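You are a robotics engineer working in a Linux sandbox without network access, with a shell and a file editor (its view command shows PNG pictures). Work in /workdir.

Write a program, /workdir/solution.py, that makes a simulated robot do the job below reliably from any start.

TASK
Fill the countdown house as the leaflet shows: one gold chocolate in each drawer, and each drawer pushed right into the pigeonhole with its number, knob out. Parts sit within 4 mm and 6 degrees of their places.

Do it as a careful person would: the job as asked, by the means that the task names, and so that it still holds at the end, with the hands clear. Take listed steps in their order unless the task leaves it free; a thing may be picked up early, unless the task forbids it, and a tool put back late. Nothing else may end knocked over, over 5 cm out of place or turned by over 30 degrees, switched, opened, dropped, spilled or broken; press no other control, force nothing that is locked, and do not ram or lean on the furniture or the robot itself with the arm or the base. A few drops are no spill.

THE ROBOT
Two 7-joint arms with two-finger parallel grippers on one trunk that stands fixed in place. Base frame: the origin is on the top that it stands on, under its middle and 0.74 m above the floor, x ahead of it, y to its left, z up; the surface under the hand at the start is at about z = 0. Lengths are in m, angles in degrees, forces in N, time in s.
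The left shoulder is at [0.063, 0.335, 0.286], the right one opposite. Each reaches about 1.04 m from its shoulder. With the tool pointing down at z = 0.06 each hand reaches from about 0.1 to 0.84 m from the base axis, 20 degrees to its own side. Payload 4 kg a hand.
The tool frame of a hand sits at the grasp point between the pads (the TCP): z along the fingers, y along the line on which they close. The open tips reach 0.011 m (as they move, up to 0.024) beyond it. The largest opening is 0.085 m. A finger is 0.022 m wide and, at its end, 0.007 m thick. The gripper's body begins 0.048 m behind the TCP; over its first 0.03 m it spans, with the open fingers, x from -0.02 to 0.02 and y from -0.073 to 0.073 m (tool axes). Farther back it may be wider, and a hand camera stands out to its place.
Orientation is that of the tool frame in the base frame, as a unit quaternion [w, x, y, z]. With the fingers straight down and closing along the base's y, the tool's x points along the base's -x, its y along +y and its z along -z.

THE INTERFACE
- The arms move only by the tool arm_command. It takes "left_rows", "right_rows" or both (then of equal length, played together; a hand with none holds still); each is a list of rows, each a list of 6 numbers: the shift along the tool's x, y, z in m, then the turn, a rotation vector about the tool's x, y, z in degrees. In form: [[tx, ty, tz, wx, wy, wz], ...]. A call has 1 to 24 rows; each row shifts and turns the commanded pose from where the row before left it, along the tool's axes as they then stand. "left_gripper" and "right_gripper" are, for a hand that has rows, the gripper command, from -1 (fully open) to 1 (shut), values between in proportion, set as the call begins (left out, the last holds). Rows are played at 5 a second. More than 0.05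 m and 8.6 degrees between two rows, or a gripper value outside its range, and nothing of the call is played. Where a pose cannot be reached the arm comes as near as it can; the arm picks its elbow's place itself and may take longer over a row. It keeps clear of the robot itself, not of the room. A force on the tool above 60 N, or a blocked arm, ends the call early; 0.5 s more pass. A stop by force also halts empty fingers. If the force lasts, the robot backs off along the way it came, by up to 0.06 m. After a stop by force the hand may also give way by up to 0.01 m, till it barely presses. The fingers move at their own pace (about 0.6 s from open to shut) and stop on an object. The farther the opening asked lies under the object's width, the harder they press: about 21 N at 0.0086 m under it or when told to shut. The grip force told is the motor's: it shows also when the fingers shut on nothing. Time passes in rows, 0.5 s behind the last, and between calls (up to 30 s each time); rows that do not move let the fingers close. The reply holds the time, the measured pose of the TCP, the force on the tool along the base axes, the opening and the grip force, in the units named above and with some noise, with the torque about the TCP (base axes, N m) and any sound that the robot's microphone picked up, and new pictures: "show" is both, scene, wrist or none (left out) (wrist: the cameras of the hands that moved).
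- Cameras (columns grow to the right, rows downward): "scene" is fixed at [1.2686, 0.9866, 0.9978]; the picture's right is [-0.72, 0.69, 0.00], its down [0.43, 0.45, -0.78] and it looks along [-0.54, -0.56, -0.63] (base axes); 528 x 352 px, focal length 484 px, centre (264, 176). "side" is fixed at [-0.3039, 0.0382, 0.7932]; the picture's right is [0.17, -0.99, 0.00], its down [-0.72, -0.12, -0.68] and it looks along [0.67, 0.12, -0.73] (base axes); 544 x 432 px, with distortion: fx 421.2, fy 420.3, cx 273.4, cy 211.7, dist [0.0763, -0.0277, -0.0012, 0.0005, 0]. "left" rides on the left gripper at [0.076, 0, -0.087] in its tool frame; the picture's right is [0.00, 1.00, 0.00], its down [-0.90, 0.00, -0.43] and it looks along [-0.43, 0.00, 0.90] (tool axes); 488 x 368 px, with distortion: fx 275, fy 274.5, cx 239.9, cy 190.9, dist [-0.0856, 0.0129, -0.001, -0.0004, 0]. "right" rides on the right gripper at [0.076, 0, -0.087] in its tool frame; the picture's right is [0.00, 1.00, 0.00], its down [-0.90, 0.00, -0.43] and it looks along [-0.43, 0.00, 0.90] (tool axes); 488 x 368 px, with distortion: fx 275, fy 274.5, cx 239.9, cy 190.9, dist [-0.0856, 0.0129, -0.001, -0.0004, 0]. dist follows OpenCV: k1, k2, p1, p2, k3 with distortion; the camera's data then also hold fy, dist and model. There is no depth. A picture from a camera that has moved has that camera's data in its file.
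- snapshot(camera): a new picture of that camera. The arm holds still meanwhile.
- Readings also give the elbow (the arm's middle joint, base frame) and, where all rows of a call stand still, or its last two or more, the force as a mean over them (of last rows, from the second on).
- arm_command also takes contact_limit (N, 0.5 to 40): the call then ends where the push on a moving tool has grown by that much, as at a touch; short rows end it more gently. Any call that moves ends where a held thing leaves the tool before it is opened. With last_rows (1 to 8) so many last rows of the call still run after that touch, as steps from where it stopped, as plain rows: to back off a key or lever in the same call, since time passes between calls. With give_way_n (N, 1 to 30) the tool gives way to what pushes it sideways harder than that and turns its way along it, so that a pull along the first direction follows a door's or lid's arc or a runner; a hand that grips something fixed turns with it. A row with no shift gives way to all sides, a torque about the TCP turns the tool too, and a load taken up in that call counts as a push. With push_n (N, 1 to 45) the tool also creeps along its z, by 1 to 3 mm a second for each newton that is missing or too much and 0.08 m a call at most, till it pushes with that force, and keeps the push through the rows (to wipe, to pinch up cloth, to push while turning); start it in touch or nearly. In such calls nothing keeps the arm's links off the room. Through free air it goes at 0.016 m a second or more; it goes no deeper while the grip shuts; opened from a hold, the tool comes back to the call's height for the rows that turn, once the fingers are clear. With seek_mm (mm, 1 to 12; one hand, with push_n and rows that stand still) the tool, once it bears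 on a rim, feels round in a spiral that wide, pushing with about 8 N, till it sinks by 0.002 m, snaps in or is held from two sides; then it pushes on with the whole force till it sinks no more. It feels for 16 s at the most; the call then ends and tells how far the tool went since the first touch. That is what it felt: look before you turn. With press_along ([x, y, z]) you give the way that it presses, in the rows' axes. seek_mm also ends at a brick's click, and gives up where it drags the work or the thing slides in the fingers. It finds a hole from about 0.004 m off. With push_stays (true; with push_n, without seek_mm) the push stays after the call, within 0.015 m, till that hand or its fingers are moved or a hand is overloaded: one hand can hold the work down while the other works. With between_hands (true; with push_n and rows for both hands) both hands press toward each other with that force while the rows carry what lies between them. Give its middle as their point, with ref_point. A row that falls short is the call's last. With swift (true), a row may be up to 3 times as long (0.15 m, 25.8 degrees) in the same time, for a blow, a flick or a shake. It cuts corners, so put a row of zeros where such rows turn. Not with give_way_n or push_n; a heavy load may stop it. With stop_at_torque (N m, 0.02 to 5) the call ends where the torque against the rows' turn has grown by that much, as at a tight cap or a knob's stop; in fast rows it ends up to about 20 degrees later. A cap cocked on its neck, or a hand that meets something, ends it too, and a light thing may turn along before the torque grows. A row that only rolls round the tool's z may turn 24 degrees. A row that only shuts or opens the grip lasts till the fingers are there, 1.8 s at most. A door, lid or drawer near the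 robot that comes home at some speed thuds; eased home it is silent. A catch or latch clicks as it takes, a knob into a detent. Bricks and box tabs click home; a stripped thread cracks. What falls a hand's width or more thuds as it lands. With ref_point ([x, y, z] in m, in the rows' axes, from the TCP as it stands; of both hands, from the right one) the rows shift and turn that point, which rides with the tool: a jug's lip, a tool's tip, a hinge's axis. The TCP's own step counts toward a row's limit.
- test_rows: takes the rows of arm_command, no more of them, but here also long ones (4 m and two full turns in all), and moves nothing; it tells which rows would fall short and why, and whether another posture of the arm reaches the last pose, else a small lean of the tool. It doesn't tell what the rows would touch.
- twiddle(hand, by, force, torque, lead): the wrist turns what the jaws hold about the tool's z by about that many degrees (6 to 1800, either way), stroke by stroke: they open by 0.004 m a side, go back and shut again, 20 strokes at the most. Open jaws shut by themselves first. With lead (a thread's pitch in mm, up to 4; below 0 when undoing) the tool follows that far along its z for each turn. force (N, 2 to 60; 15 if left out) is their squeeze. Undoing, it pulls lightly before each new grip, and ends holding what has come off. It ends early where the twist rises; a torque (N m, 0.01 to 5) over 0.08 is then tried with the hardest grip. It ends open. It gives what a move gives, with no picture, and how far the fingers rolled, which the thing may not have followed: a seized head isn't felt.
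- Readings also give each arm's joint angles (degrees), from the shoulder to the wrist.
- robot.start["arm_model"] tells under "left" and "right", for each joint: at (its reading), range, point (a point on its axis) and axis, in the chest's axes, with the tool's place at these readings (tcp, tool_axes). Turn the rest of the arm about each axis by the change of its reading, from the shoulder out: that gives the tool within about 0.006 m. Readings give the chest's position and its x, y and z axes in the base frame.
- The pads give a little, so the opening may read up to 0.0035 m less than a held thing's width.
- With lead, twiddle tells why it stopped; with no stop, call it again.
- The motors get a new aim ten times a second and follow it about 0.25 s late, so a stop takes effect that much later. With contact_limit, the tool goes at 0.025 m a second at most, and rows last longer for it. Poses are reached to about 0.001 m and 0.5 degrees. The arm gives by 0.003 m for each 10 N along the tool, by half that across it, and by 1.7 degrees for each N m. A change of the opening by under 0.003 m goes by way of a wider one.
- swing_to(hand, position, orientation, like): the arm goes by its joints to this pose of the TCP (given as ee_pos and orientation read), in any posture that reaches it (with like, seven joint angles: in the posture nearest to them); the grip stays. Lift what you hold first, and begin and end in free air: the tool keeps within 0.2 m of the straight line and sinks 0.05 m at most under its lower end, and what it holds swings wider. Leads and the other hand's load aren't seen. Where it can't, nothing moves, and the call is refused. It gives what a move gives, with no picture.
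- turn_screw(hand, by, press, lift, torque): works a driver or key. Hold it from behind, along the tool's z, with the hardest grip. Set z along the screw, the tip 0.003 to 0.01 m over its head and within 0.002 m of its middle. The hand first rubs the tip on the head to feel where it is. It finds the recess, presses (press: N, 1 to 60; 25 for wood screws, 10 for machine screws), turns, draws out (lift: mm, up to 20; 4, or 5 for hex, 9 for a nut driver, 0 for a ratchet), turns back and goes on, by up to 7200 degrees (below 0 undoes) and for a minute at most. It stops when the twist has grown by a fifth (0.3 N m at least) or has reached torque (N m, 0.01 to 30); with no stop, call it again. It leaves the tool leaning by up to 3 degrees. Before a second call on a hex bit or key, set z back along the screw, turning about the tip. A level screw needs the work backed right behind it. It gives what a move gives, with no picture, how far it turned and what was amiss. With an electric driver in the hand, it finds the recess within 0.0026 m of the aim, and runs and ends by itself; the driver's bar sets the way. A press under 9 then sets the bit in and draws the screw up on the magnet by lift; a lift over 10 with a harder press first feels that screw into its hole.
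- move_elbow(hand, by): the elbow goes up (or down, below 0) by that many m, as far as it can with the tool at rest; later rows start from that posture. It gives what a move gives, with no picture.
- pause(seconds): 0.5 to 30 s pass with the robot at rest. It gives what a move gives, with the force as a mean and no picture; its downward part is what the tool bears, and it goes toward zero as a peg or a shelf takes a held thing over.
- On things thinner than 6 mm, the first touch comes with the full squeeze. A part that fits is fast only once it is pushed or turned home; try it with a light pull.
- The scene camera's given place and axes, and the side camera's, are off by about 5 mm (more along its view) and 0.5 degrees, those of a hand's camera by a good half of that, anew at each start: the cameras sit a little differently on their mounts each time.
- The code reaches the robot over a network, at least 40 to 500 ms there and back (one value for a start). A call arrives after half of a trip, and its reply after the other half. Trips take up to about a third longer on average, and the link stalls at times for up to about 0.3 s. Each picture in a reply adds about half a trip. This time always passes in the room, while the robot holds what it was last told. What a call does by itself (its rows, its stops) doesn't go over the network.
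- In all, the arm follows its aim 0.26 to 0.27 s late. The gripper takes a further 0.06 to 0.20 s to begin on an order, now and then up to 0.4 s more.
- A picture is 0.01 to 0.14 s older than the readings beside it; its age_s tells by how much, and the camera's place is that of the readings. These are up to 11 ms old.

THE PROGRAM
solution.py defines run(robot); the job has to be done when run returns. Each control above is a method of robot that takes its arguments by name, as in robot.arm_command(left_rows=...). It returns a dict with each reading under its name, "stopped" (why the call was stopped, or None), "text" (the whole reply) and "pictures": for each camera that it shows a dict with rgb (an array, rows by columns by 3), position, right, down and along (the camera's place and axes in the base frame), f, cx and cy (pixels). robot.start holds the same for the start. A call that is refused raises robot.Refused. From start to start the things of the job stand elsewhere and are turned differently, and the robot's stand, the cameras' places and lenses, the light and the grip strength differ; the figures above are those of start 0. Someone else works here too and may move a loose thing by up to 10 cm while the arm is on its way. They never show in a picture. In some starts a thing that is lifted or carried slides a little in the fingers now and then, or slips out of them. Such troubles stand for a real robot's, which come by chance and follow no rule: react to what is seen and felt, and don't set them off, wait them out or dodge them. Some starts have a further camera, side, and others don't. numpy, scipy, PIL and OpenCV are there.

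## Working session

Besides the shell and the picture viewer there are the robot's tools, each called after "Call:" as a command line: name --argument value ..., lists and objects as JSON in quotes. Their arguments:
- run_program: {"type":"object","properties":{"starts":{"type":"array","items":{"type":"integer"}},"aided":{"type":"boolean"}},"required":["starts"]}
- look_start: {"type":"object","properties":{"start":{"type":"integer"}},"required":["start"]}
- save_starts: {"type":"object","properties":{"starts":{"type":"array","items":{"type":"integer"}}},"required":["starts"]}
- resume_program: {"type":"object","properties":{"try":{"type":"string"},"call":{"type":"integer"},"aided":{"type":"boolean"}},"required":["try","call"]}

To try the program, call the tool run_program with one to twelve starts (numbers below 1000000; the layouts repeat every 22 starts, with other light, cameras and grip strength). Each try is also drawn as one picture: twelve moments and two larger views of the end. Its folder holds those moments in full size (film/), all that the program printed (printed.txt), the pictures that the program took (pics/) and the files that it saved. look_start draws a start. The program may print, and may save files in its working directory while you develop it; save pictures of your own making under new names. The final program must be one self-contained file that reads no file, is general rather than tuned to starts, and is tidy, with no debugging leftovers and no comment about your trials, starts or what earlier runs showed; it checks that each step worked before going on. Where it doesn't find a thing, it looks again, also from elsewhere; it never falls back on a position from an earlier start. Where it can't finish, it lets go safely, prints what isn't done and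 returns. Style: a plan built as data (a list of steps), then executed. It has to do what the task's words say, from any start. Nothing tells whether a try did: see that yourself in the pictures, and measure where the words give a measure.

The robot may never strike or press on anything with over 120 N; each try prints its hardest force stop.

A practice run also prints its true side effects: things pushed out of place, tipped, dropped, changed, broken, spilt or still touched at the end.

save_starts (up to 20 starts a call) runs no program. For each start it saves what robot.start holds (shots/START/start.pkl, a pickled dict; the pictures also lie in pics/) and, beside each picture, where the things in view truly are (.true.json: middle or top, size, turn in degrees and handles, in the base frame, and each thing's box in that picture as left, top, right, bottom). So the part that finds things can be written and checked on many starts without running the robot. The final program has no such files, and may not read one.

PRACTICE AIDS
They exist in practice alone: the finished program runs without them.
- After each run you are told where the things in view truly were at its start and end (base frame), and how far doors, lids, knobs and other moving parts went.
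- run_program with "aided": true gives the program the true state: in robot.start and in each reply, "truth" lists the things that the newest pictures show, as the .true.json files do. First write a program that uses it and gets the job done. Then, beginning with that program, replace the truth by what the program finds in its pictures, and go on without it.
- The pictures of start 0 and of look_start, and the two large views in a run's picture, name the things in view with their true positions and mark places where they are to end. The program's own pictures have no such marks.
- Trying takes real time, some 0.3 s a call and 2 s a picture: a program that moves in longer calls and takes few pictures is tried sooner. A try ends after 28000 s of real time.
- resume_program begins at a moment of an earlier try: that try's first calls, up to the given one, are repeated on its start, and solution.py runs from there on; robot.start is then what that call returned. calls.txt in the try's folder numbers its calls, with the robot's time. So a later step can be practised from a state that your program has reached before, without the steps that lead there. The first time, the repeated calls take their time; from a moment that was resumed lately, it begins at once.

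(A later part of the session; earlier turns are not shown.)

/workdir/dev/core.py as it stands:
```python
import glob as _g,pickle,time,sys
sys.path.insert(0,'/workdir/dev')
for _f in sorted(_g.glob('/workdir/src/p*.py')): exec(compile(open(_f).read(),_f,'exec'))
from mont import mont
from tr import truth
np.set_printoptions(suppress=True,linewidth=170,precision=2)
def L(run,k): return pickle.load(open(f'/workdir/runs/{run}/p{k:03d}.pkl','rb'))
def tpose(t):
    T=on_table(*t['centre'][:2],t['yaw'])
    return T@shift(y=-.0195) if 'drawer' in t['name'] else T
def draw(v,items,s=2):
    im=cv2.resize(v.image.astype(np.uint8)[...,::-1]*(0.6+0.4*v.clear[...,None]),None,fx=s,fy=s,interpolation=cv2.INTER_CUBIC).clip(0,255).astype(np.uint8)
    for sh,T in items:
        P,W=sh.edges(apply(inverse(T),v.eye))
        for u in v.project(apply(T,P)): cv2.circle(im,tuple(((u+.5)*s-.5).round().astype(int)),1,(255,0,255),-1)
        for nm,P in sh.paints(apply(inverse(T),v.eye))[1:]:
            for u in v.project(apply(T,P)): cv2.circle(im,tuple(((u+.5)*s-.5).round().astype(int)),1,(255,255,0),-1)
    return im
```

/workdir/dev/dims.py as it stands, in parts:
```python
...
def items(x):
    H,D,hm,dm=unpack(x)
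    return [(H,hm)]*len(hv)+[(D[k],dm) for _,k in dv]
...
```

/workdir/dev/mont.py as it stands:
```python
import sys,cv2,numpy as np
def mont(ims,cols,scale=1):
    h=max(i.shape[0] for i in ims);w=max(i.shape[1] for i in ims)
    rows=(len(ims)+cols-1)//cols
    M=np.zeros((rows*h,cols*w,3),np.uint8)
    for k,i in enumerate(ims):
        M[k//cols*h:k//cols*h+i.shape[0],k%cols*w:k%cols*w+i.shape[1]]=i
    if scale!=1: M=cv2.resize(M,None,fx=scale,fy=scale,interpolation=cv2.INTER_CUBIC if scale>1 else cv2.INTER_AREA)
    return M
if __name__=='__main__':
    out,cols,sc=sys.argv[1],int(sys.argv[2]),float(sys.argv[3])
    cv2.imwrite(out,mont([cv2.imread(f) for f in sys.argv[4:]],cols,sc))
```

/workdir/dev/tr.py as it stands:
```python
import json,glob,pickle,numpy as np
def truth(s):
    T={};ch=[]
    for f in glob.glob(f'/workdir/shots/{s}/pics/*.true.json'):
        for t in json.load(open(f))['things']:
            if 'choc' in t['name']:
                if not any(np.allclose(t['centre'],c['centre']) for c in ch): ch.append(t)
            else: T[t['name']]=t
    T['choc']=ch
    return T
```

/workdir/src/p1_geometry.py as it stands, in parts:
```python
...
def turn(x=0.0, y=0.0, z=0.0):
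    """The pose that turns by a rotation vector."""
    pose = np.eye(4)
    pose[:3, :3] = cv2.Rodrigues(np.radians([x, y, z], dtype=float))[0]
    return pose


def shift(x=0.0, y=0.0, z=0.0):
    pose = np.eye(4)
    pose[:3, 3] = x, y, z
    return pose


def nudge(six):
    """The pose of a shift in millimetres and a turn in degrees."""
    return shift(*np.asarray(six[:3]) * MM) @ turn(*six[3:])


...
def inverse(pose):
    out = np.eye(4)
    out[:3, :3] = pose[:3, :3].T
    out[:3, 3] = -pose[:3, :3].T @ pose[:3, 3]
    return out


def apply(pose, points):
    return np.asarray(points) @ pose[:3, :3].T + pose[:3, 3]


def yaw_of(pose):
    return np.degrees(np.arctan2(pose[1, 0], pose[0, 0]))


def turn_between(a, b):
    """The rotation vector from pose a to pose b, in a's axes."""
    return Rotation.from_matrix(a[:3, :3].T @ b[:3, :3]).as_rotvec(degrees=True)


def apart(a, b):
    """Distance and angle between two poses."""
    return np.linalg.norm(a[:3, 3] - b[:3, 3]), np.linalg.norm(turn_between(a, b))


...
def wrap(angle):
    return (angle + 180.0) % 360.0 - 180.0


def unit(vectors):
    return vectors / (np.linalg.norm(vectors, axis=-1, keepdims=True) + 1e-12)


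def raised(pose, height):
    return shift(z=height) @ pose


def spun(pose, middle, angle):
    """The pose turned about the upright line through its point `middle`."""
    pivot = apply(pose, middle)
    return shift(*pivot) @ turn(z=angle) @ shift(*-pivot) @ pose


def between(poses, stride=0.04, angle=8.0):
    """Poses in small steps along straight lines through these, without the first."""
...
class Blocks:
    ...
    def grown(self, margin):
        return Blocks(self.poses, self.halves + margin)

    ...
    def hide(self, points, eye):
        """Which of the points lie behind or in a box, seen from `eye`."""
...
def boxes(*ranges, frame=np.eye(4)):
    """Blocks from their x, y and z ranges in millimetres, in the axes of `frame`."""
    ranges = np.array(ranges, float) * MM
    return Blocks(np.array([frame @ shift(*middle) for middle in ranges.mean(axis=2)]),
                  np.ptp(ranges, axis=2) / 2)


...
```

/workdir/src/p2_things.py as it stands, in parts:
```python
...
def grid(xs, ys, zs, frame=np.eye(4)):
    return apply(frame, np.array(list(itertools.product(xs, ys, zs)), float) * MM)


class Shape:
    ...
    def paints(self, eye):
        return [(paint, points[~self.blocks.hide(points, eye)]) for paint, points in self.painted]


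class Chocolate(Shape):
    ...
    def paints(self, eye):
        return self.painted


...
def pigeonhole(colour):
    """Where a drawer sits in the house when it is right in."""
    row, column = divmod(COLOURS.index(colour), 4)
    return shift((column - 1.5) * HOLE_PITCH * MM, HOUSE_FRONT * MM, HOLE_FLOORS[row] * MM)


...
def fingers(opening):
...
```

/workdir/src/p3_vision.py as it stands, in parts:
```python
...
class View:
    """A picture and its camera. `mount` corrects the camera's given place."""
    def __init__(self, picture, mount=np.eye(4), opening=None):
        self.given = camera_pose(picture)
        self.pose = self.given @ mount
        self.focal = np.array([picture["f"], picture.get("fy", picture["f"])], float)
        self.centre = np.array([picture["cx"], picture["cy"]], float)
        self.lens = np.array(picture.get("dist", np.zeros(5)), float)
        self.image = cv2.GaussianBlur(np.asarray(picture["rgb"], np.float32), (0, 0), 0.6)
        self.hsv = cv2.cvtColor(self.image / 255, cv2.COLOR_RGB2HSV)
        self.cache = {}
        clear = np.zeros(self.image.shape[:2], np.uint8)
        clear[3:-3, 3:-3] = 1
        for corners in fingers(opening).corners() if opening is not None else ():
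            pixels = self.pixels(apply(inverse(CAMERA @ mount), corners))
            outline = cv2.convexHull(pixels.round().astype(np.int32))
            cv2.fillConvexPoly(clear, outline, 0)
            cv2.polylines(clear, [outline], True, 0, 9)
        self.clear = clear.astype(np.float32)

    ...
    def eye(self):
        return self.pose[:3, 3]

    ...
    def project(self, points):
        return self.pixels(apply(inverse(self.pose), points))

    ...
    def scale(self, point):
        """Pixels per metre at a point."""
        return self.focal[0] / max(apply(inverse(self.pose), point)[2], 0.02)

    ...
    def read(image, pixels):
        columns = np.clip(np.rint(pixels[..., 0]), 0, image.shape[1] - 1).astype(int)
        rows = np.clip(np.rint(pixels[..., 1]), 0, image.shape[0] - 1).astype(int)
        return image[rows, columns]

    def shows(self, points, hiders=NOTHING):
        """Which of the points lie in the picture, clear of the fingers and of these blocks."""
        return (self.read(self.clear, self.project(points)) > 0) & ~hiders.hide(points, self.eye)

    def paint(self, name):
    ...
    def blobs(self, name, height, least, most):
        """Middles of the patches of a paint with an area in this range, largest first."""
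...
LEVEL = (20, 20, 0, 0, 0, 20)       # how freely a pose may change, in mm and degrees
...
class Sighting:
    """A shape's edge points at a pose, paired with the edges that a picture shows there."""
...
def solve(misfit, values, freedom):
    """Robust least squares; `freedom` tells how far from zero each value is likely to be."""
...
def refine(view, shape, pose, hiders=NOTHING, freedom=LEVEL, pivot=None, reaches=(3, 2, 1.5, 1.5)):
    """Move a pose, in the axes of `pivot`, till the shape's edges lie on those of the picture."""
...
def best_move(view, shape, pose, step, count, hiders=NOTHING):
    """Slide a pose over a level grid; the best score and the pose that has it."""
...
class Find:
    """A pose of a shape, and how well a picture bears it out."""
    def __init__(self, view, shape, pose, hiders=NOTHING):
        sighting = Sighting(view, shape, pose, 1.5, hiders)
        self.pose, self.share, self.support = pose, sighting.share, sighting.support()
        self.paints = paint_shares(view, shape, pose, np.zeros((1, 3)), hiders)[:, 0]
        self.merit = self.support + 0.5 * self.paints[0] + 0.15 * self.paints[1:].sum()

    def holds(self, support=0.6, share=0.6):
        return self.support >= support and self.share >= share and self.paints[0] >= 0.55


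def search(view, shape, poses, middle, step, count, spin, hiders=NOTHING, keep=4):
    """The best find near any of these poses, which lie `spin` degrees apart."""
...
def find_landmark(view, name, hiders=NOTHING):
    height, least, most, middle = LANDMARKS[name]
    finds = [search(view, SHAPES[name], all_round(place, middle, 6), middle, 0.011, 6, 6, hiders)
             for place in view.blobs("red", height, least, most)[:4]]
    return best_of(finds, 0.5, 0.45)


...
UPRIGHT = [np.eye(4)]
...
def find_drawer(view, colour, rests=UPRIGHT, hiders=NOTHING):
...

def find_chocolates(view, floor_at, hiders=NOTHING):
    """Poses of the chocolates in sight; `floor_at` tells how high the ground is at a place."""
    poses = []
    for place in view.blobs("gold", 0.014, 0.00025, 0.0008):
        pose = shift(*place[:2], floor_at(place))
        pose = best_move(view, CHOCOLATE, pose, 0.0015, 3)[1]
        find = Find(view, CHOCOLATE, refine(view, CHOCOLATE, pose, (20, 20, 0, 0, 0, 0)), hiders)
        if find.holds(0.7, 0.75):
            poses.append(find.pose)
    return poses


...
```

```bash
cd /workdir && python3 - <<'E'
s=open('/workdir/src/p3_vision.py').read()
def rep(a,b):
    global s
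    assert s.count(a)==1,(a,s.count(a))
    s=s.replace(a,b)
s=s[:s.index('def find_chocolates(')]
s+='''def find_again(view, name, pose, hiders=NOTHING, turns=(0,)):
    """The best find close to where a thing was last seen."""
    middle = apply(inverse(pose), apply(pose, SHAPES[name].blocks.poses[:, :3, 3]).mean(axis=0))
    step, spin = (0.004, 8) if name in COLOURS else (0.008, 3)
    poses = [spun(pose, middle, angle + k * spin) for angle in turns for k in (-1, 0, 1)]
    return search(view, SHAPES[name], poses, middle, step, 4, spin, hiders, len(turns))


def find_chocolate(view, pose, hiders=NOTHING):
    pose = best_move(view, CHOCOLATE, pose, 0.0015, 4, hiders)[1]
    pose = refine(view, CHOCOLATE, pose, hiders, (20, 20, 0, 0, 0, 0))
    return Find(view, CHOCOLATE, pose, hiders)


def find_chocolates(view, hiders=NOTHING):
    """Poses of the loose chocolates in sight, on the tray or on the table."""
    poses = []
    for place in view.blobs("gold", 0.014, 0.00025, 0.0008):
        around = view.project(grid((-20, 0, 20), (-20, 0, 20), (0,)) + place * (1, 1, 0))
        white, table = (view.read(view.paint(name), around).sum() for name in ("white", "table"))
        if white + table >= 3 and not hiders.hide(place, view.eye)[0]:
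            find = find_chocolate(view, shift(*place[:2], TRAY_FLOOR * (white >= table)), hiders)
            if find.holds(0.65, 0.7):
                poses.append(find.pose)
    return poses


def calibrate(seen):
    """A hand camera's place on its mount, from (view, name, pose, hiders) of things on the table."""
    start = {name: pose for _, name, pose, _ in seen}
    values = np.zeros(6 + 6 * len(start))
    freedom = (4, 4, 4, 0.5, 0.5, 0.5) + LEVEL * len(start)
    sightings = [(name, Sighting(view, SHAPES[name], pose, 1.5, hiders))
                 for view, name, pose, hiders in seen]

    def misfit(values):
        mount = nudge(values[:6])
        poses = {name: shift(*start[name][:3, 3]) @ nudge(six) @ shift(*-start[name][:3, 3])
                 @ start[name] for name, six in zip(start, values[6:].reshape(-1, 6))}
        return np.concatenate([sighting.misfit(poses[name], sighting.view.given @ mount)
                               for name, sighting in sightings])

    for _ in range(3):
        values = solve(misfit, values, freedom)
    return nudge(values[:6])


'''
rep('self.merit = self.support + 0.5 * self.paints[0] + 0.15 * self.paints[1:].sum()','self.merit = self.support + 0.5 * self.paints[0] + 0.3 * self.paints[1:].sum()')
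open('/workdir/src/p3_vision.py','w').write(s)
E
cat > src/p4_world.py <<'E'
# ---------------------------------------------------------------- what is known of the table

TABLE = boxes(((-2000, 2000), (-2000, 2000), (-500, 0)))
CELL, CELLS, CORNER = 0.01, (130, 170), np.array([-0.2, -0.85])


def shape_of(name):
    return SHAPES[name.split()[0]]


def upright(pose):
    return pose[2, 2] > 0.98


class World:
    """Where the things were last seen, and which parts of the table are bare."""

    def __init__(self):
        self.poses = {}             # of the things that stand on the table
        self.blur = {}              # how far off each of these poses may be
        self.filled = {}            # the chocolate's pose in each filled drawer
        self.housed = set()
        self.numbers = itertools.count()
        self.bare = np.zeros(CELLS, bool)

    def chocolates(self):
        return [name for name in self.poses if name.startswith("chocolate")]

    def forget(self, name):
        self.poses.pop(name, None)

    def hole(self, colour):
        return self.poses["house"] @ pigeonhole(colour)

    def solids(self, *spared):
        poses = dict(self.poses)
        if "house" in poses:
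            poses.update({colour: self.hole(colour) for colour in self.housed})
        return sum((shape_of(name).blocks.at(pose) for name, pose in poses.items()
                    if name not in spared), NOTHING)

    def is_bare(self, points):
        cells = np.rint((points[:, :2] - CORNER) / CELL).astype(int)
        return self.bare[tuple(np.clip(cells, 0, np.subtract(CELLS, 1)).T)].all()

    def blur_of(self, view, pose):
        return max(view.doubt, 1 / view.scale(pose[:3, 3]))

    def note(self, name, pose, blur):
        """Take a pose unless a sharper picture has shown the thing at that same place."""
        if name in self.poses and blur > 1.5 * self.blur[name]:
            if apart(pose, self.poses[name])[0] < 3 * blur + 3 * MM:
                return
        self.poses[name], self.blur[name] = pose, blur

    def observe(self, view, hiders=NOTHING, held=None):
        for name in ("house", "leaflet") + COLOURS:
            if name not in self.housed and name != held:
                self.follow(view, name, hiders + self.solids(name))
        self.follow_chocolates(view, hiders + self.solids(*self.chocolates()))
        cells = np.argwhere(np.ones(CELLS))
        points = np.c_[cells * CELL + CORNER, np.zeros(len(cells))]
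        seen = np.flatnonzero(view.shows(points))
        seen = seen[~(hiders + self.solids()).grown(0.004 + view.doubt).hide(points[seen], view.eye)]
        if not view.doubt:
            self.bare.flat[seen] = view.read(view.paint("table"), view.project(points[seen]))

    def follow(self, view, name, hiders):
        """Bring a thing's pose up to date, or forget it where its place is seen to be empty."""
        known, share = self.poses.get(name), 0
        if known is not None:
            share = Sighting(view, SHAPES[name], known, 1.5, hiders).share
        if share >= 0.6:
            blur = self.blur_of(view, known)
            turns = (0, 90, 180, 270) if name in COLOURS else (0, 180)
            sharper = blur < 0.8 * self.blur[name]
            find = find_again(view, name, known, hiders, turns if sharper else (0,))
            if find.holds(0.55, 0.55):
                return self.note(name, find.pose, blur)
        if name in COLOURS:
            find = find_drawer(view, name, UPRIGHT, hiders)
        else:
            find = find_landmark(view, name, hiders) if known is None or share > 0.8 else None
        if find and (known is None or share > 0.8 or find.support > 0.75):
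            self.note(name, find.pose, self.blur_of(view, find.pose))
        elif share > 0.8 and not view.doubt:
            self.forget(name)

    def follow_chocolates(self, view, hiders):
        unseen = self.chocolates()
        for pose in find_chocolates(view, hiders):
            same = [name for name in unseen if apart(pose, self.poses[name])[0] < 0.026]
            name = same[0] if same else f"chocolate {next(self.numbers)}"
            unseen = [other for other in unseen if other != name]
            self.note(name, pose, self.blur_of(view, pose))
        for name in unseen if not view.doubt else ():
            find = Find(view, CHOCOLATE, self.poses[name], hiders)
            if find.share > 0.9 and find.paints[0] < 0.4:
                self.forget(name)


E
cat > src/p5_arms.py <<'E'
# ---------------------------------------------------------------- the arms

SAFE_HEIGHT = 0.34          # of the tool point, for a swing above all things
WRIST = 0.31                # from the wrist's middle to the tool point
MAST = rod((0, 0, 0), (-0.16, 0, 1.0), 0.03) + boxes(((-60, 70), (-75, 75), (0, 130)))


class Setback(Exception):
    """A step did not work out; it is tried anew after another look."""


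def pointing(azimuth, tilt=0.0):
    """The tool with its camera toward an azimuth and its fingers tilted that way from down."""
    return turn(z=azimuth) @ turn(x=180) @ turn(y=tilt)


def looking(target, azimuth, tilt, distance):
    """The tool pose that has a target in the middle of the picture's part above the fingers."""
    spot = apply(CAMERA, unit(np.array([0, -0.25, 1])) * distance)
    return shift(*target) @ pointing(azimuth, tilt) @ shift(*-spot)


@dataclass
class Leg:
    """A stretch of the tool's way, and what the hand and its load must keep clear of on it."""

    poses: list
    opening: float
    obstacles: Blocks
    margin: float = 2 * MM
    load: Blocks = NOTHING

    def gap(self):
        steps = self.poses[:1] + between(self.poses, 0.015)
        hand = fingers(self.opening) + HAND_BODY.grown(5 * MM)
        return min(hand.at(steps).gap(self.obstacles + TABLE),
                   self.load.at(steps).gap(self.obstacles)) - self.margin


class Arm:
    """The model of an arm, to try out moves before they are made."""

    def __init__(self, start, side):
        model = start["arm_model"][side]
        chest = shift(*start["chest position"])
        chest[:3, :3] = np.transpose(start["chest axes"])
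        self.zero, self.range = np.array(model["at"]), np.array(model["range"])
        self.points = apply(chest, model["point"])
        self.axes = unit(np.array(model["axis"]) @ chest[:3, :3].T)
        self.tool = chest @ shift(*model["tcp"])
        self.tool[:3, :3] = chest[:3, :3] @ Rotation.from_matrix(
            np.transpose(model["tool_axes"])).as_matrix()
        self.twists = np.zeros((7, 4, 4))
        self.twists[:, :3, :3] = np.cross(np.eye(3), self.axes[:, None])
        self.twists[:, :3, 3] = np.cross(self.points, self.axes)
        self.shoulder, elbow, wrist = self.points[[1, 3, 5]]
        upper, fore = unit(elbow - self.shoulder), unit(wrist - elbow)
        self.rods = {2: rod(self.shoulder + 0.16 * upper, elbow + 0.05 * upper, 0.05),
                     4: rod(elbow, wrist + 0.04 * fore, 0.045),
                     5: rod(wrist, apply(self.tool, (0, 0, -0.17)), 0.042)}
        self.column = rod(self.points[0] * (1, 1, 0), self.points[0] * (1, 1, 0) + 0.33 * UP, 0.052)
        self.park = shift(self.shoulder[0] + 0.3, self.shoulder[1], 0.45) @ pointing(0)
        self.parked = next(self.postures(self.park))

    def frames(self, posture):
        """How each link has moved from where the model shows it."""
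        angles = np.radians(posture - self.zero)[:, None, None]
        turns = (np.eye(4) + self.twists * np.sin(angles)
                 + self.twists @ self.twists * (1 - np.cos(angles)))
        return np.array(list(itertools.accumulate(turns, np.matmul)))

    def links(self, postures):
        frames = np.array([self.frames(posture) for posture in postures])
        return sum((link.at(frames[:, joint]) for joint, link in self.rods.items()), NOTHING)

    def body(self, posture):
        hand = (HAND_BODY + fingers(0.085)).at(self.frames(posture)[6] @ self.tool)
        return self.links([posture]) + hand

    def reach(self, pose, posture, swivel=None):
        """The posture for a pose that is nearest to the given one; `swivel` sets the elbow aside."""
        aside = unit(np.cross(UP, apply(pose, (0, 0, -WRIST)) - self.shoulder))
        for _ in range(40):
            frames = self.frames(posture)
            tool = frames[6] @ self.tool
            axes = (frames[:, :3, :3] @ self.axes[..., None])[..., 0]
            points = (frames[:, :3, :3] @ self.points[..., None])[..., 0] + frames[:, :3, 3]
            twist = cv2.Rodrigues(pose[:3, :3] @ tool[:3, :3].T)[0][:, 0]
            error = np.r_[pose[:3, 3] - tool[:3, 3], 0.3 * twist]
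            slopes = np.c_[np.cross(axes, tool[:3, 3] - points), 0.3 * axes].T
            if swivel is not None:
                error = np.r_[error, swivel - (points[3] - self.shoulder) @ aside]
                lever = np.cross(axes, points[3] - points) @ aside
                slopes = np.vstack([slopes, lever * (np.arange(7) < 3)])
            if np.linalg.norm(error) < 0.5 * MM:
                return posture
            change = np.degrees(slopes.T @ np.linalg.solve(
                slopes @ slopes.T + 3e-4 * np.eye(len(error)), error))
            posture = posture + change * min(1, 25 / np.abs(change).max())
        return None

    def allows(self, posture, margin=12):
        return (posture is not None
                and (np.abs(posture - self.range.mean(axis=1)) < np.ptp(self.range, axis=1) / 2
                     - margin).all())

    def postures(self, pose):
        """Postures with the elbow up that reach a pose, the plainest first."""
        wrist = apply(pose, (0, 0, -WRIST)) - self.shoulder
        ahead = np.cross(self.axes[1], UP)
        azimuth = np.degrees(np.arctan2(wrist[1], wrist[0]) - np.arctan2(ahead[1], ahead[0]))
        seed = np.array([wrap(self.zero[0] + azimuth * self.axes[0, 2]), 25, 0, 80, 0, 70, 0])
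        for flip in (False, True):
            for swivel in (0, 0.07, -0.07, 0.14, -0.14):
                posture = self.reach(pose, seed, swivel)
                if posture is not None and flip:
                    other = posture * (1, 1, 1, 1, 1, -1, 1) + (0, 0, 0, 0, 180, 0, 180)
                    posture = self.reach(pose, other, swivel)
                if posture is not None and self.allows(wrap(posture)):
                    yield wrap(posture)

    def follow(self, poses, posture, obstacles, margin=12):
        """Whether the arm gets through these poses, within its joints' ranges and clear of things."""
        path = [posture]
        for pose in between(poses):
            path.append(self.reach(pose, path[-1]))
            if not self.allows(path[-1], margin) or np.abs(path[-1] - path[-2]).max() > 25:
                return False
        upper = self.rods[2].at([inverse(frames[6] @ self.tool) @ frames[2]
                                 for frames in map(self.frames, path)])
        return min(self.links(path).gap(obstacles + TABLE), upper.gap(HAND_BODY)) > 0.008

    def aloft(self, pose):
        """The pose raised above all things and brought to a distance that suits the arm."""
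        top = raised(pose, max(0, SAFE_HEIGHT - pose[2, 3]))
        *wrist, height = apply(top, (0, 0, -WRIST)) - self.shoulder
        out, farthest = np.linalg.norm(wrist), np.sqrt(max(0.69 ** 2 - height ** 2, 0.1))
        return shift(*unit(np.array(wrist)) * (np.clip(out, 0.27, farthest) - out)) @ top


class Hand:
    """Commands and readings of one hand. `reading` is shared with the other hand."""

    def __init__(self, robot, reading, side):
        self.robot, self.reading, self.side = robot, reading, side
        self.arm = Arm(robot.start, side)
        self.mount = None           # of its camera, once that is calibrated
        self.trail = []             # the poses it has gone through with what it holds

    @property
    def pose(self):
        w, x, y, z = self.reading[f"{self.side}_orientation"]
        pose = shift(*self.reading[f"{self.side}_ee_pos"])
        pose[:3, :3] = Rotation.from_quat([x, y, z, w]).as_matrix()
        return pose

    @property
    def posture(self):
        return np.array(self.reading[f"{self.side}_joint angles"], float)

    @property
    def opening(self):
        return self.reading[f"{self.side}_opening"]

    def call(self, control, **arguments):
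        try:
            self.reading.update(control(**arguments))
        except self.robot.Refused as refusal:
            raise Setback(f"a move was refused: {refusal}") from None
        return self.reading["stopped"]

    def play(self, rows, opening=None, touch=None):
        arguments = {f"{self.side}_rows": rows}
        if opening is not None:
            arguments[f"{self.side}_gripper"] = float(np.clip(1 - opening / 0.0425, -1, 1))
        if touch is not None:
            arguments["contact_limit"] = touch
        return self.call(self.robot.arm_command, **arguments)

    def grip(self, opening):
        self.play([[0.0] * 6] * 2, opening)

    def glide(self, poses, stride=0.04, opening=None, touch=None):
        """Go through poses on straight lines; tells why the move stopped early, if it did."""
        steps = [self.pose] + between([self.pose] + poses, stride)
        rows = [np.r_[(inverse(a) @ b)[:3, 3], turn_between(a, b)].tolist()
                for a, b in zip(steps, steps[1:])]
        for first in range(0, len(rows), 24):
            stopped = self.play(rows[first:first + 24], opening, touch)
            if stopped:
                return stopped
        return None

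    def move(self, *poses, **manner):
        self.arrived(poses[-1], self.glide(list(poses), **manner))

    def swing(self, pose, posture):
        x, y, z, w = Rotation.from_matrix(pose[:3, :3]).as_quat().tolist()
        self.arrived(pose, self.call(self.robot.swing_to, hand=self.side, orientation=[w, x, y, z],
                                     position=pose[:3, 3].tolist(), like=posture.tolist()))

    def arrived(self, pose, stopped):
        distance, angle = apart(self.pose, pose)
        if stopped or distance > 6 * MM or angle > 3:
            raise Setback(stopped or f"the {self.side} hand fell short of its aim")

    def view(self):
        picture = self.robot.snapshot(camera=self.side)["pictures"][self.side]
        return View(picture, np.eye(4) if self.mount is None else self.mount, self.opening)


E
python3 - <<'E'
s=open('/workdir/src/p3_vision.py').read()
s=s.replace('''        self.pose = self.given @ mount
''','''        self.pose = self.given @ mount
        self.doubt = 0.008 if opening is None else 0.0      # a fixed camera is placed roughly
''')
open('/workdir/src/p3_vision.py','w').write(s)
E
cat > src/p6_job.py <<'E'
# ---------------------------------------------------------------- the robot at its table

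class Station:
    """The two hands and what they know: looking around, and getting to places safely."""

    def __init__(self, robot):
        self.robot, self.world = robot, World()
        reading = dict(robot.start)
        self.hands = [Hand(robot, reading, side) for side in HANDS]

    def other(self, hand):
        return self.hands[hand is self.hands[0]]

    def fixtures(self, hand):
        """What a hand must avoid besides the things: the robot itself and the room behind them."""
        idle = self.other(hand).arm
        blocks = MAST + hand.arm.column + idle.column + idle.body(idle.parked)
        facing = [pose[:3, 1] for name, pose in self.world.poses.items()
                  if name in ("house", "leaflet")]
        if facing:
            back = unit(np.sum(facing, axis=0))
            limit = max(arm.shoulder @ back for arm in (hand.arm, idle)) + 0.16
            frame = shift(*back * limit) @ turn(z=np.degrees(np.arctan2(back[1], back[0])))
            blocks += boxes(((0, 500), (-1500, 1500), (0, 1500)), frame=frame)
        return blocks

    def room(self, hand, *spared):
        return self.world.solids(*spared) + self.fixtures(hand)

    def posture_for(self, hand, legs):
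        """A posture at the first pose of these legs from which the arm gets through all of them."""
        poses = [pose for leg in legs for pose in leg.poses]
        if all(leg.gap() >= 0 for leg in legs):
            room = self.room(hand)
            for posture in hand.arm.postures(poses[0]):
                if hand.arm.follow(poses, posture, room):
                    return posture
        return None

    def rise(self, hand):
        if hand.pose[2, 3] < SAFE_HEIGHT - 0.01:
            hand.move(raised(hand.pose, 0.03), hand.arm.aloft(hand.pose))

    def park(self, hand):
        if apart(hand.pose, hand.arm.park)[0] > 0.01:
            self.rise(hand)
            hand.swing(hand.arm.park, hand.arm.parked)

    def swing(self, hand, pose, posture):
        self.park(self.other(hand))
        self.rise(hand)
        hand.swing(pose, posture)

    def look(self, hand, held=None, load=NOTHING):
        view, idle = hand.view(), self.other(hand)
        view.hiders = idle.arm.body(idle.posture) + MAST + idle.arm.column + hand.arm.column + load
        self.world.observe(view, view.hiders, held)
        return view

    def visit(self, hand, poses):
        """Take a picture from the first of these poses that the hand can get to."""
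        room = self.room(hand)
        for pose in poses:
            top = hand.arm.aloft(pose) if pose[2, 3] < SAFE_HEIGHT else pose
            posture = self.posture_for(hand, [Leg([top, pose], hand.opening, room, 0.025)])
            if posture is not None:
                self.swing(hand, top, posture)
                if top is not pose:
                    hand.move(pose)
                return self.look(hand)
        return None

    def look_at(self, target, distance=0.45, aside=0):
        """Look down on a place with the nearer hand."""
        for hand in sorted(self.hands, key=lambda hand: np.linalg.norm(hand.arm.shoulder - target)):
            x, y, _ = target - hand.arm.shoulder
            ahead = np.degrees(np.arctan2(y, x)) + aside
            view = self.visit(hand, (looking(target, ahead + angle, tilt, distance)
                                     for angle in (0, 40, -40) for tilt in (12, 25, 0, -15, 38)))
            if view:
                return view
        return None

    def calibrate(self, hand):
        """Find where a hand's camera sits, from pictures of the same things from all round."""
        house, seen = self.world.poses["house"], []
        target = apply(house, (0, -0.13, 0.05))
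        for azimuth in yaw_of(house) + np.array([90, 0, 270, 180]):
            view = self.visit(hand, (looking(target, azimuth + angle, tilt, 0.36)
                                     for angle in (0, 25, -25, 45) for tilt in (15, 30, 0)))
            for name, pose in self.world.poses.items() if view else ():
                hiders = view.hiders + self.world.solids(name)
                if name in COLOURS + ("house",):
                    find = Find(view, SHAPES[name], pose, hiders)
                    if find.holds(0.65, 0.5):
                        seen.append((view, name, pose, hiders))
        if len({id(view) for view, *_ in seen}) < 2:
            raise Setback(f"too little was seen to calibrate the {hand.side} camera")
        hand.mount = calibrate(seen)
E
cat > dev/debug.py <<'E'


# ---- development logging
import pickle as _pk, time as _tm
np.set_printoptions(suppress=True, linewidth=200, precision=1)
_N = [0]
def _six(a, b):
    return np.r_[(inverse(a) @ b)[:3, 3] * 1000, turn_between(a, b)]
def _log(*a):
    with open('log.txt', 'a') as f: print(*a, file=f)
_oldview = Hand.view
def _view(self):
    r = self.robot.snapshot(camera=self.side); p = r["pictures"][self.side]
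    d = dict(p); d.update(cam=self.side, mount=self.mount, opening=self.opening, tool=self.pose, truth=r.get('truth'),
                          world={k: v for k, v in _W[0].__dict__.items() if k != 'numbers'} if _W else None,
                          last={k: v for k, v in self.reading.items() if k not in ('pictures', 'arm_model', 'text')})
    _pk.dump(d, open(f'p{_N[0]:03d}.pkl', 'wb')); _log('  view', _N[0], self.side); _N[0] += 1
    _T[:] = r.get('truth') or []
    return View(p, np.eye(4) if self.mount is None else self.mount, self.opening)
Hand.view = _view
_W = []; _T = []; _C = [0]
_oldinit = World.__init__
def _init(self):
    _oldinit(self); _W[:] = [self]
World.__init__ = _init
_oldcall = Hand.call
def _call(self, control, **a):
    try:
        return _oldcall(self, control, **a)
    finally:
        r = self.reading
        _log(f"    {r['time_s']:.1f}s cpu {_tm.process_time():.0f}", self.side, 'swing' if 'like' in a else len(a[self.side + '_rows']), self.pose[:3, 3] * 1000, self.posture.round(),
             (self.posture - a['like']).round() if 'like' in a else '', 'open %.1f %.0fN' % (self.opening * 1000, r[self.side + '_grip_force']), r[self.side + '_force'], (r['stopped'] or '')[:90], [l for l in r.get('text', '').split('\n') if 'sound' in l or 'heard' in l] or '')
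Hand.call = _call
E
cat > dev/e4.py <<'E'

def run(robot):
    st = Station(robot)
    for c in ('scene', 'side'):
        if c in robot.start['pictures']: st.world.observe(View(robot.start['pictures'][c]))
    print(list(st.world.poses))
    for h in st.hands: st.park(h)
    for h in st.hands[::-1]:
        st.calibrate(h); print(h.side, _six(np.eye(4), h.mount).round(2).tolist())
    for t in ((0.65, -0.3, 0), (0.25, 0.15, 0), (0.65, 0.1, 0)):
        st.look_at(np.array(t))
    for n, p in st.world.poses.items():
        if n in COLOURS: p = p @ shift(y=0.0195)
        print(n, p[:3, 3] * 1000, round(yaw_of(p), 1), round(st.world.blur[n] * 1000, 1))
E
cat src/p*.py dev/debug.py dev/e4.py > solution.py
cd dev && cat > t3.py <<'E'
exec(open('/workdir/dev/core.py').read())
class R: pass
for s in (0,1,13):
    r=R();r.start=pickle.load(open(f'../shots/{s}/start.pkl','rb'));t=time.time();st=Station(r);print([h.arm.parked for h in st.hands],time.time()-t)
    for c in('scene','side'): st.world.observe(View(r.start['pictures'][c]))
    print(list(st.world.poses),time.time()-t)
    house=st.world.poses['house'];target = apply(house, (0, -0.13, 0.05))
    for h in st.hands:
      for az in yaw_of(house) + np.array([90, 0, 270, 180]):
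        t=time.time();pose=looking(target,az,15,0.36);top=h.arm.aloft(pose)
        print(h.side,pose[:3,3],st.posture_for(h,[Leg([top,pose],0.085,st.room(h),0.025)]),'%.2f'%(time.time()-t))
E
python3 t3.py
```

```text
[array([-0.8 , -1.  ,  0.34, 81.32, -0.  , 99.67,  1.13]), array([-11.1 ,  -0.58,  -9.97,  80.9 ,  -0.11,  99.66,   1.13])] 0.005502462387084961
['house', 'leaflet', 'red', 'orange', 'yellow', 'green', 'teal', 'blue', 'purple', 'pink', 'chocolate 0', 'chocolate 1', 'chocolate 2', 'chocolate 3', 'chocolate 4', 'chocolate 5', 'chocolate 6', 'chocolate 7'] 2.718139886856079
left [0.39 0.28 0.31] [ -3.6    3.     2.38  99.34 -15.31  79.57  98.87] 0.00
left [0.46 0.21 0.31] [ -5.1   29.58 -34.21  67.96   9.39 100.42 153.06] 0.01
left [0.39 0.14 0.31] [  40.57   16.25    1.29   83.04   11.16   90.35 -130.33] 0.00
left [0.32 0.21 0.31] [ 36.42  -5.23   1.54 107.35   9.51  65.78 -38.01] 0.00
right [0.39 0.28 0.31] None 0.00
right [0.46 0.21 0.31] None 0.00
right [0.39 0.14 0.31] [ 50.12  27.29   1.25  66.51 -10.73  75.01  42.86] 0.00
right [0.32 0.21 0.31] None 0.00
[array([-0.34, -1.09,  0.86, 81.41,  0.  , 99.68,  1.2 ]), array([-9.97, -1.78, -8.76, 82.03, -0.28, 99.73,  1.16])] 0.0029449462890625
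['house', 'leaflet', 'red', 'orange', 'yellow', 'green', 'teal', 'blue', 'purple', 'pink', 'chocolate 0', 'chocolate 1', 'chocolate 2', 'chocolate 3', 'chocolate 4', 'chocolate 5', 'chocolate 6', 'chocolate 7'] 2.5565412044525146
left [ 0.38 -0.01  0.31] [ 38.35  23.62   1.34  72.3  -15.08  87.94 105.34] 0.00
left [ 0.37 -0.12  0.31] None 0.02
left [ 0.26 -0.11  0.31] [  74.74   27.13    1.99   66.73   13.04   91.71 -111.78] 0.00
left [ 0.28 -0.    0.31] [ 62.84   1.22   4.71 101.19   1.85  62.71  -7.38] 0.00
right [ 0.38 -0.01  0.31] [ 28.03  33.91 -31.87  60.26  12.72 104.38 162.72] 0.01
right [ 0.37 -0.12  0.31] [ 26.42  10.68   4.71  90.42 -15.31  83.63 109.17] 0.00
right [ 0.26 -0.11  0.31] [ 40.65  -5.6   -8.78 107.56   2.18  63.26 -11.63] 0.00
right [ 0.28 -0.    0.31] [  70.87   15.55    5.52   84.01   11.9    87.44 -118.13] 0.00
[array([-0.47, -1.66,  0.69, 81.95,  0.  , 99.7 ,  1.18]), array([-0.45, -1.69,  0.76, 81.98,  0.01, 99.7 ,  1.19])] 0.002327442169189453
['house', 'leaflet', 'red', 'orange', 'yellow', 'green', 'teal', 'blue', 'purple', 'pink', 'chocolate 0', 'chocolate 1', 'chocolate 2', 'chocolate 3', 'chocolate 4', 'chocolate 5', 'chocolate 6', 'chocolate 7'] 2.8002238273620605
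left [ 0.44 -0.03  0.31] None 0.03
left [ 0.34 -0.08  0.31] [  63.54   33.14    2.96   56.66    9.94   99.87 -129.31] 0.00
left [0.3  0.02 0.31] [ 72.2    2.65  13.19  99.72   9.45  66.15 -41.3 ] 0.00
left [0.39 0.06 0.31] [ 29.97  13.97   2.39  86.14 -15.8   78.48  86.05] 0.00
right [ 0.44 -0.03  0.31] [ 31.55  29.92   2.09  62.16 -12.66  97.45 129.  ] 0.00
right [ 0.34 -0.08  0.31] [128.23   8.29 105.33 103.61 -20.06  69.04  51.45] 0.01
right [0.3  0.02 0.31] [ 69.43  13.73   4.29  86.44  14.21  79.13 -88.62] 0.00
right [0.39 0.06 0.31] None 0.02
```

```bash
cd /workdir && python3 - <<'E'
s=open('/workdir/src/p6_job.py').read()
s=s.replace('''        house, seen = self.world.poses["house"], []
        target = apply(house, (0, -0.13, 0.05))
''','''        house, seen = self.world.poses["house"], []
        target = apply(house, (0, -0.1, 0.05))
        outward = (target - hand.arm.shoulder) * (1, 1, 0)
        target = target - unit(outward) * max(np.linalg.norm(outward) - 0.46, 0)
''')
open('/workdir/src/p6_job.py','w').write(s)
s=open('/workdir/src/p5_arms.py').read()
s=s.replace('self.shoulder[0] + 0.3,','self.shoulder[0] + 0.34,')
open('/workdir/src/p5_arms.py','w').write(s)
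E
cat src/p*.py dev/debug.py dev/e4.py > solution.py
```

```text
(no output)
```

Call:
run_program --starts '[1,16]' --aided true

```text
start 1: the program ran to its end; ended at 118 s after 43 calls; force stops 0; side effects: none; picture: runs/006_start1/film.png
truly, at the start (base frame, m): countdown house middle [0.224, -0.126, 0.109], turned 128.0 degrees; red little drawer middle [0.569, -0.312, 0.021], turned 138.0 degrees; gold chocolate middle [0.316, 0.136, 0.015], turned 125.0 degrees; orange little drawer middle [0.616, -0.12, 0.021], turned 132.0 degrees; gold chocolate middle [0.285, 0.18, 0.015], turned 165.0 degrees; yellow little drawer middle [0.454, -0.072, 0.021], turned 137.0 degrees; gold chocolate middle [0.253, 0.224, 0.015], turned -155.0 degrees; green little drawer middle [0.778, -0.282, 0.021], turned 131.0 degrees; gold chocolate middle [0.222, 0.268, 0.015], turned -115.0 degrees; teal little drawer middle [0.483, -0.17, 0.021], turned 134.0 degrees; gold chocolate middle [0.27, 0.103, 0.015], turned -75.0 degrees; blue little drawer middle [0.534, -0.241, 0.021], turned 127.0 degrees; gold chocolate middle [0.239, 0.147, 0.015], turned -35.0 degrees; purple little drawer middle [0.684, -0.18, 0.021], turned 127.0 degrees; gold chocolate middle [0.208, 0.191, 0.015], turned 5.0 degrees; pink little drawer middle [0.697, -0.393, 0.021], turned 114.0 degrees
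truly, at the end (base frame, m): countdown house middle [0.224, -0.126, 0.109], turned 128.0 degrees; red little drawer middle [0.569, -0.312, 0.021], turned 138.0 degrees; gold chocolate middle [0.316, 0.136, 0.015], turned 125.0 degrees; orange little drawer middle [0.616, -0.12, 0.021], turned 132.0 degrees; gold chocolate middle [0.285, 0.18, 0.015], turned 165.0 degrees; yellow little drawer middle [0.454, -0.072, 0.021], turned 137.0 degrees; gold chocolate middle [0.253, 0.224, 0.015], turned -155.0 degrees; green little drawer middle [0.778, -0.282, 0.021], turned 131.0 degrees; gold chocolate middle [0.222, 0.268, 0.015], turned -115.0 degrees; teal little drawer middle [0.483, -0.17, 0.021], turned 134.0 degrees; gold chocolate middle [0.27, 0.103, 0.015], turned -75.0 degrees; blue little drawer middle [0.534, -0.241, 0.021], turned 127.0 degrees; gold chocolate middle [0.239, 0.147, 0.015], turned -35.0 degrees; purple little drawer middle [0.684, -0.18, 0.021], turned 127.0 degrees; gold chocolate middle [0.208, 0.191, 0.015], turned 5.0 degrees; pink little drawer middle [0.697, -0.393, 0.021], turned 114.0 degrees
['house', 'leaflet', 'red', 'orange', 'yellow', 'green', 'teal', 'blue', 'purple', 'pink', 'chocolate 0', 'chocolate 1', 'chocolate 2', 'chocolate 3', 'chocolate 4', 'chocolate 5', 'chocolate 6', 'chocolate 7']
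right [2.71, 2.26, 0.17, -0.01, 0.0, -0.05]
left [1.01, -0.39, -0.56, -0.15, -0.27, 0.57]
house [ 225.1 -125.     0. ] 127.6 1.4
leaflet [ 516.4 -434.4    0. ] 136.3 8.0
red [ 570.1 -311.7    0. ] 137.3 1.6
orange [ 612.4 -119.9    0. ] 131.3 1.5
yellow [451.9 -68.3   0. ] 136.9 1.7
green [ 780.9 -281.6    0. ] 131.5 1.5
teal [ 479.2 -166.8    0. ] 133.5 1.6
blue [ 528.7 -238.8    0. ] 127.0 1.6
purple [ 679.7 -180.5    0. ] 125.6 1.5
pink [ 698.7 -393.4    0. ] 114.4 1.5
chocolate 0 [225.  268.8   4. ] 0.0 1.7
chocolate 1 [178.7 236.9   4. ] 0.0 1.7
chocolate 2 [286.4 179.2   4. ] 0.0 1.6
chocolate 3 [255.7 223.9   4. ] 0.0 1.6
chocolate 4 [240.  147.5   4. ] 0.0 1.6
chocolate 5 [270.6 102.7   4. ] 0.0 1.5
chocolate 6 [316.1 142.1   4. ] 0.0 1.9
chocolate 7 [209.3 192.2   4. ] 0.0 1.6

start 16: the program ran to its end; ended at 128 s after 44 calls; force stops 0; side effects: none; picture: runs/006_start16/film.png
truly, at the start (base frame, m): countdown house middle [0.363, 0.083, 0.109], turned -173.0 degrees; red little drawer middle [0.731, 0.127, 0.021], turned 164.0 degrees; gold chocolate middle [0.132, 0.195, 0.015], turned 176.0 degrees; orange little drawer middle [0.624, 0.322, 0.021], turned 179.0 degrees; gold chocolate middle [0.078, 0.199, 0.015], turned -144.0 degrees; yellow little drawer middle [0.446, 0.306, 0.021], turned -156.0 degrees; gold chocolate middle [0.024, 0.204, 0.015], turned -104.0 degrees; green little drawer middle [0.825, 0.354, 0.021], turned 161.0 degrees; gold chocolate middle [-0.029, 0.208, 0.015], turned -64.0 degrees; teal little drawer middle [0.549, 0.238, 0.021], turned 170.0 degrees; gold chocolate middle [0.128, 0.14, 0.015], turned -24.0 degrees; blue little drawer middle [0.639, 0.15, 0.021], turned -170.0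 degrees; gold chocolate middle [0.074, 0.144, 0.015], turned 16.0 degrees; purple little drawer middle [0.753, 0.237, 0.021], turned -179.0 degrees; gold chocolate middle [0.02, 0.148, 0.015], turned 56.0 degrees; pink little drawer middle [0.848, 0.199, 0.021], turned -155.0 degrees
truly, at the end (base frame, m): countdown house middle [0.363, 0.083, 0.109], turned -173.0 degrees; red little drawer middle [0.731, 0.127, 0.021], turned 164.0 degrees; gold chocolate middle [0.132, 0.195, 0.015], turned 176.0 degrees; orange little drawer middle [0.624, 0.322, 0.021], turned 179.0 degrees; gold chocolate middle [0.078, 0.199, 0.015], turned -144.0 degrees; yellow little drawer middle [0.446, 0.306, 0.021], turned -156.0 degrees; gold chocolate middle [0.024, 0.204, 0.015], turned -104.0 degrees; green little drawer middle [0.825, 0.354, 0.021], turned 161.0 degrees; gold chocolate middle [-0.029, 0.208, 0.015], turned -64.0 degrees; teal little drawer middle [0.549, 0.238, 0.021], turned 170.0 degrees; gold chocolate middle [0.128, 0.14, 0.015], turned -24.0 degrees; blue little drawer middle [0.639, 0.15, 0.021], turned -170.0 degrees; gold chocolate middle [0.074, 0.144, 0.015], turned 16.0 degrees; purple little drawer middle [0.753, 0.237, 0.021], turned -179.0 degrees; gold chocolate middle [0.02, 0.148, 0.015], turned 56.0 degrees; pink little drawer middle [0.848, 0.199, 0.021], turned -155.0 degrees
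['house', 'leaflet', 'red', 'orange', 'yellow', 'green', 'teal', 'blue', 'purple', 'pink', 'chocolate 0', 'chocolate 1', 'chocolate 2', 'chocolate 3', 'chocolate 4', 'chocolate 5']
right [0.11, -0.49, 2.05, -0.08, -0.14, 0.0]
left [2.4, -2.22, -2.76, -0.03, -0.17, 0.01]
leaflet [780.9 -68.3   0. ] -175.8 8.0
red [732.2 125.8   0. ] 163.8 1.5
orange [624.7 301.8   0. ] -1.0 1.7
teal [550.7 236.8   0. ] 170.5 1.7
blue [639.7 148.7   0. ] -169.9 1.6
purple [754.2 236.    0. ] -178.7 1.6
pink [849.3 197.6   0. ] -155.1 1.5
chocolate 0 [-31.3 206.3   4. ] 0.0 1.7
chocolate 1 [ 25.9 202.2   4. ] 0.0 1.7
chocolate 2 [-43.  155.5   4. ] 0.0 1.4
chocolate 3 [ 75.9 140.1   4. ] 0.0 1.4
chocolate 6 [ 22.6 148.9   4. ] 0.0 1.4
chocolate 8 [131.2 195.2   4. ] 0.0 1.6
house [365.8  77.2   0. ] -175.6 1.5
chocolate 9 [ 79.6 198.1   4. ] 0.0 1.7
chocolate 10 [129.2 138.    4. ] 0.0 1.6
yellow [447.2 304.9   0. ] -155.8 1.8
```

```bash
cd /workdir/dev && cat >> core.py <<'E'
def V(p,mount=None):
    m=mount if mount is not None else p.get('mount')
    return View(p,np.eye(4) if m is None else m,p['opening'])
def wdraw(v,poses,s=1.5,k=None):
    im=draw(v,[(shape_of(n),T) for n,T in poses.items()],s)
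    if k is not None: cv2.putText(im,str(k),(8,24),0,0.8,(0,255,255),2)
    return im
E
cat > show.py <<'E'
# show.py run cols scale k...: each picture with the world as it stood after it
exec(open('/workdir/dev/core.py').read())
import os
run,cols,sc=sys.argv[1],int(sys.argv[2]),float(sys.argv[3]);ims=[]
for k in map(int,sys.argv[4:]):
    p=L(run,k);n=L(run,k+1) if os.path.exists(f'/workdir/runs/{run}/p{k+1:03d}.pkl') else p
    ims.append(wdraw(V(p),n['world']['poses'],sc,k))
cv2.imwrite('/workdir/dev/a.png',mont(ims,cols))
E
cat ../runs/006_start16/log.txt | cut -c1-170; python3 show.py 006_start16 3 1.2 0 1 2 3 4 5 6 7 8
```

```text
    11.0s cpu 3 left swing [399.9 335.7 449.6] [  0.   4.   2.  76.  -0. 100.   1.] [ 1.  0.  1. -0. -0.  0.  0.] open 85.1 0N [-0.1, 0.5, 0.1]  
    12.0s cpu 3 right 2 [377.1  -7.4 339.8] [ 44.  19.  -2.  77.   1.  84. 134.]  open 85.2 0N [-0.5, 0.4, -0.4]  
    19.5s cpu 3 right swing [ 403.7 -333.8  450.2] [  8.   4.  10.  76.  -1. 100.   2.] [ 7. -0.  7.  0. -0.  0.  0.] open 85.2 0N [-0.2, 0.0, 0.9]  
    27.7s cpu 3 right swing [287.   72.6 340.1] [  62.   21.    2.   75.   -1.   84. -143.] [ 1. -0.  1.  0. -0. -0.  0.] open 85.2 0N [0.6, 0.7, 0.7]  
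    28.5s cpu 3 right 1 [286.1  72.1 315.7] [  62.   21.    2.   79.   -1.   80. -143.]  open 85.2 0N [0.5, 0.5, 0.3]  
  view 0 right
    30.5s cpu 4 right 2 [286.1  72.5 339.3] [  62.   21.    2.   75.   -1.   84. -143.]  open 85.2 0N [-0.5, 0.5, -0.4]  
    45.4s cpu 4 right swing [359.8  77.4 339.9] [ 48.  37.   0.  51. -10. 104. 138.] [-1.  0. -2. -0.  1.  0. -0.] open 85.2 0N [0.7, -0.7, 0.3]  
    46.4s cpu 4 right 1 [359.7  77.3 307.1] [ 47.  37.  -0.  57. -10.  98. 139.]  open 85.2 0N [0.1, -0.7, -0.1]  
  view 1 right
    48.4s cpu 5 right 2 [359.   76.9 339.9] [ 47.  36.  -1.  51.  -9. 104. 138.]  open 85.2 0N [0.0, 1.2, 0.2]  
    53.4s cpu 5 right swing [295.9  -4.3 339.6] [ 48.   6.   3.  97. -13.  69.  56.] [ 2. -0.  2.  0. -0. -0. -0.] open 85.2 0N [-0.7, 0.4, -0.4]  
    54.2s cpu 5 right 1 [297.3  -4.2 307.4] [ 47.   7.   3. 101. -14.  64.  58.]  open 85.2 0N [0.8, 0.0, 0.2]  
  view 2 right
    56.2s cpu 6 right 2 [296.4  -4.4 339.1] [ 47.   6.   3.  97. -13.  69.  56.]  open 85.2 0N [-0.3, -0.3, -0.2]  
    63.6s cpu 6 right swing [214.3  58.9 339.8] [ 78.  11.  -1.  90.  15.  74. -74.] [-2.  0. -3. -0.  0.  0. -0.] open 85.2 0N [-0.5, -0.1, -0.2]  
    64.4s cpu 6 right 1 [214.   57.5 305.9] [ 81.  12.   3.  96.  15.  68. -76.]  open 85.2 0N [0.7, 0.4, 0.1]  
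  view 3 right
    65.8s cpu 6 right 2 [216.5  57.7 340.9] [ 80.  10.   2.  91.  15.  74. -74.]  open 85.2 0N [-0.1, -0.1, 0.2]  
    70.4s cpu 6 right swing [ 403.7 -334.7  449.9] [  7.   4.   8.  76.  -0. 100.   2.] [ 5. -0.  5.  0. -0. -0.  1.] open 85.2 0N [0.5, -0.4, 0.2]  
    75.5s cpu 6 left swing [339.9 257.7 340. ] [  0.  -5.   2. 107. -15.  77.  87.] [ 1.  0.  1. -0.  0.  0. -0.] open 85.1 0N [-0.8, 0.3, -0.5]  
    76.4s cpu 6 left 1 [339.9 255.8 306.1] [  0.  -4.   2. 113. -16.  70.  90.]  open 85.1 0N [0.1, -0.3, -0.2]  
  view 4 left
    78.3s cpu 7 left 2 [340.4 255.9 339.9] [  1.  -5.   2. 108. -15.  76.  88.]  open 85.1 0N [0.8, 0.1, -0.4]  
    82.6s cpu 7 left swing [421.9 194.4 340.4] [ 14.  20.  -2.  77.  -5.  96. 156.] [-2.  0. -3. -0.  1. -0. -1.] open 85.1 0N [-0.4, 0.9, -0.4]  
    83.4s cpu 7 left 1 [421.5 192.9 304. ] [ 14.  22.  -3.  82.  -5.  90. 157.]  open 85.1 0N [0.8, -0.1, 0.8]  
  view 5 left
    85.2s cpu 7 left 2 [421.  193.1 341.6] [ 14.  20.  -3.  77.  -5.  96. 156.]  open 85.1 0N [0.6, 0.8, 0.4]  
    101.0s cpu 7 left swing [358.4 111.9 339.8] [  47.   16.    4.   83.    9.   92. -141.] [ 2.  0.  2.  0. -0. -0.  0.] open 85.1 0N [-0.6, 0.5, 0.4]  
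    101.8s cpu 7 left 1 [359.4 112.7 305.9] [  46.   17.    4.   88.    8.   87. -141.]  open 85.1 0N [-0.4, 0.2, -0.2]  
  view 6 left
    103.7s cpu 8 left 2 [359.5 112.8 339.9] [  46.   16.    4.   83.    8.   92. -140.]  open 85.1 0N [-0.3, -0.4, 0.5]  
    108.5s cpu 8 left swing [308.9 135.1 339.7] [ 44.  -6.  -5. 108.  13.  70. -60.] [-4.  0. -3. -0. -1. -0.  1.] open 85.1 0N [0.2, 0.3, -0.1]  
    109.5s cpu 8 left 2 [276.2 176.1 305.1] [ 43. -12.  -5. 119.  12.  65. -60.]  open 85.1 0N [-0.4, -0.8, -0.4]  
  view 7 left
    111.9s cpu 9 left 3 [311.4 133.5 341.8] [ 46.  -5.  -3. 107.  13.  71. -60.]  open 85.1 0N [0.1, -0.8, 0.5]  
    115.9s cpu 9 left swing [399.7 335.4 449.9] [  3.   4.   4.  76.  -0. 100.   2.] [ 3.  0.  3. -0. -0.  0.  0.] open 85.1 0N [1.3, -0.4, 0.0]  
    118.0s cpu 9 right swing [ 590.2 -303.7  348.3] [ 4. 21.  2. 73. -1. 73.  2.] [-0.  0. -0. -0. -0.  0.  0.] open 85.2 0N [-0.2, 0.5, -0.6]  
  view 8 right
    120.7s cpu 9 right swing [ 403.2 -333.8  450.2] [  2.   5.   3.  75.  -0. 100.   1.] [-0.  0. -0. -0.  0.  0. -0.] open 85.2 0N [0.1, -0.6, 0.5]  
    123.4s cpu 9 left swing [206.2 192.9 349. ] [ 42. -25.   0. 118.  -0.  75.   2.] [-1. -0. -1.  0. -1.  0.  1.] open 85.1 0N [0.7, -0.1, 0.1]  
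  view 9 left
    127.3s cpu 10 left swing [594.  122.6 348.5] [22. 27.  1. 64. -1. 76.  1.] [-0.  0. -0.  0. -0. -0.  0.] open 85.1 0N [-0.2, -0.1, -0.5]  
  view 10 left
```

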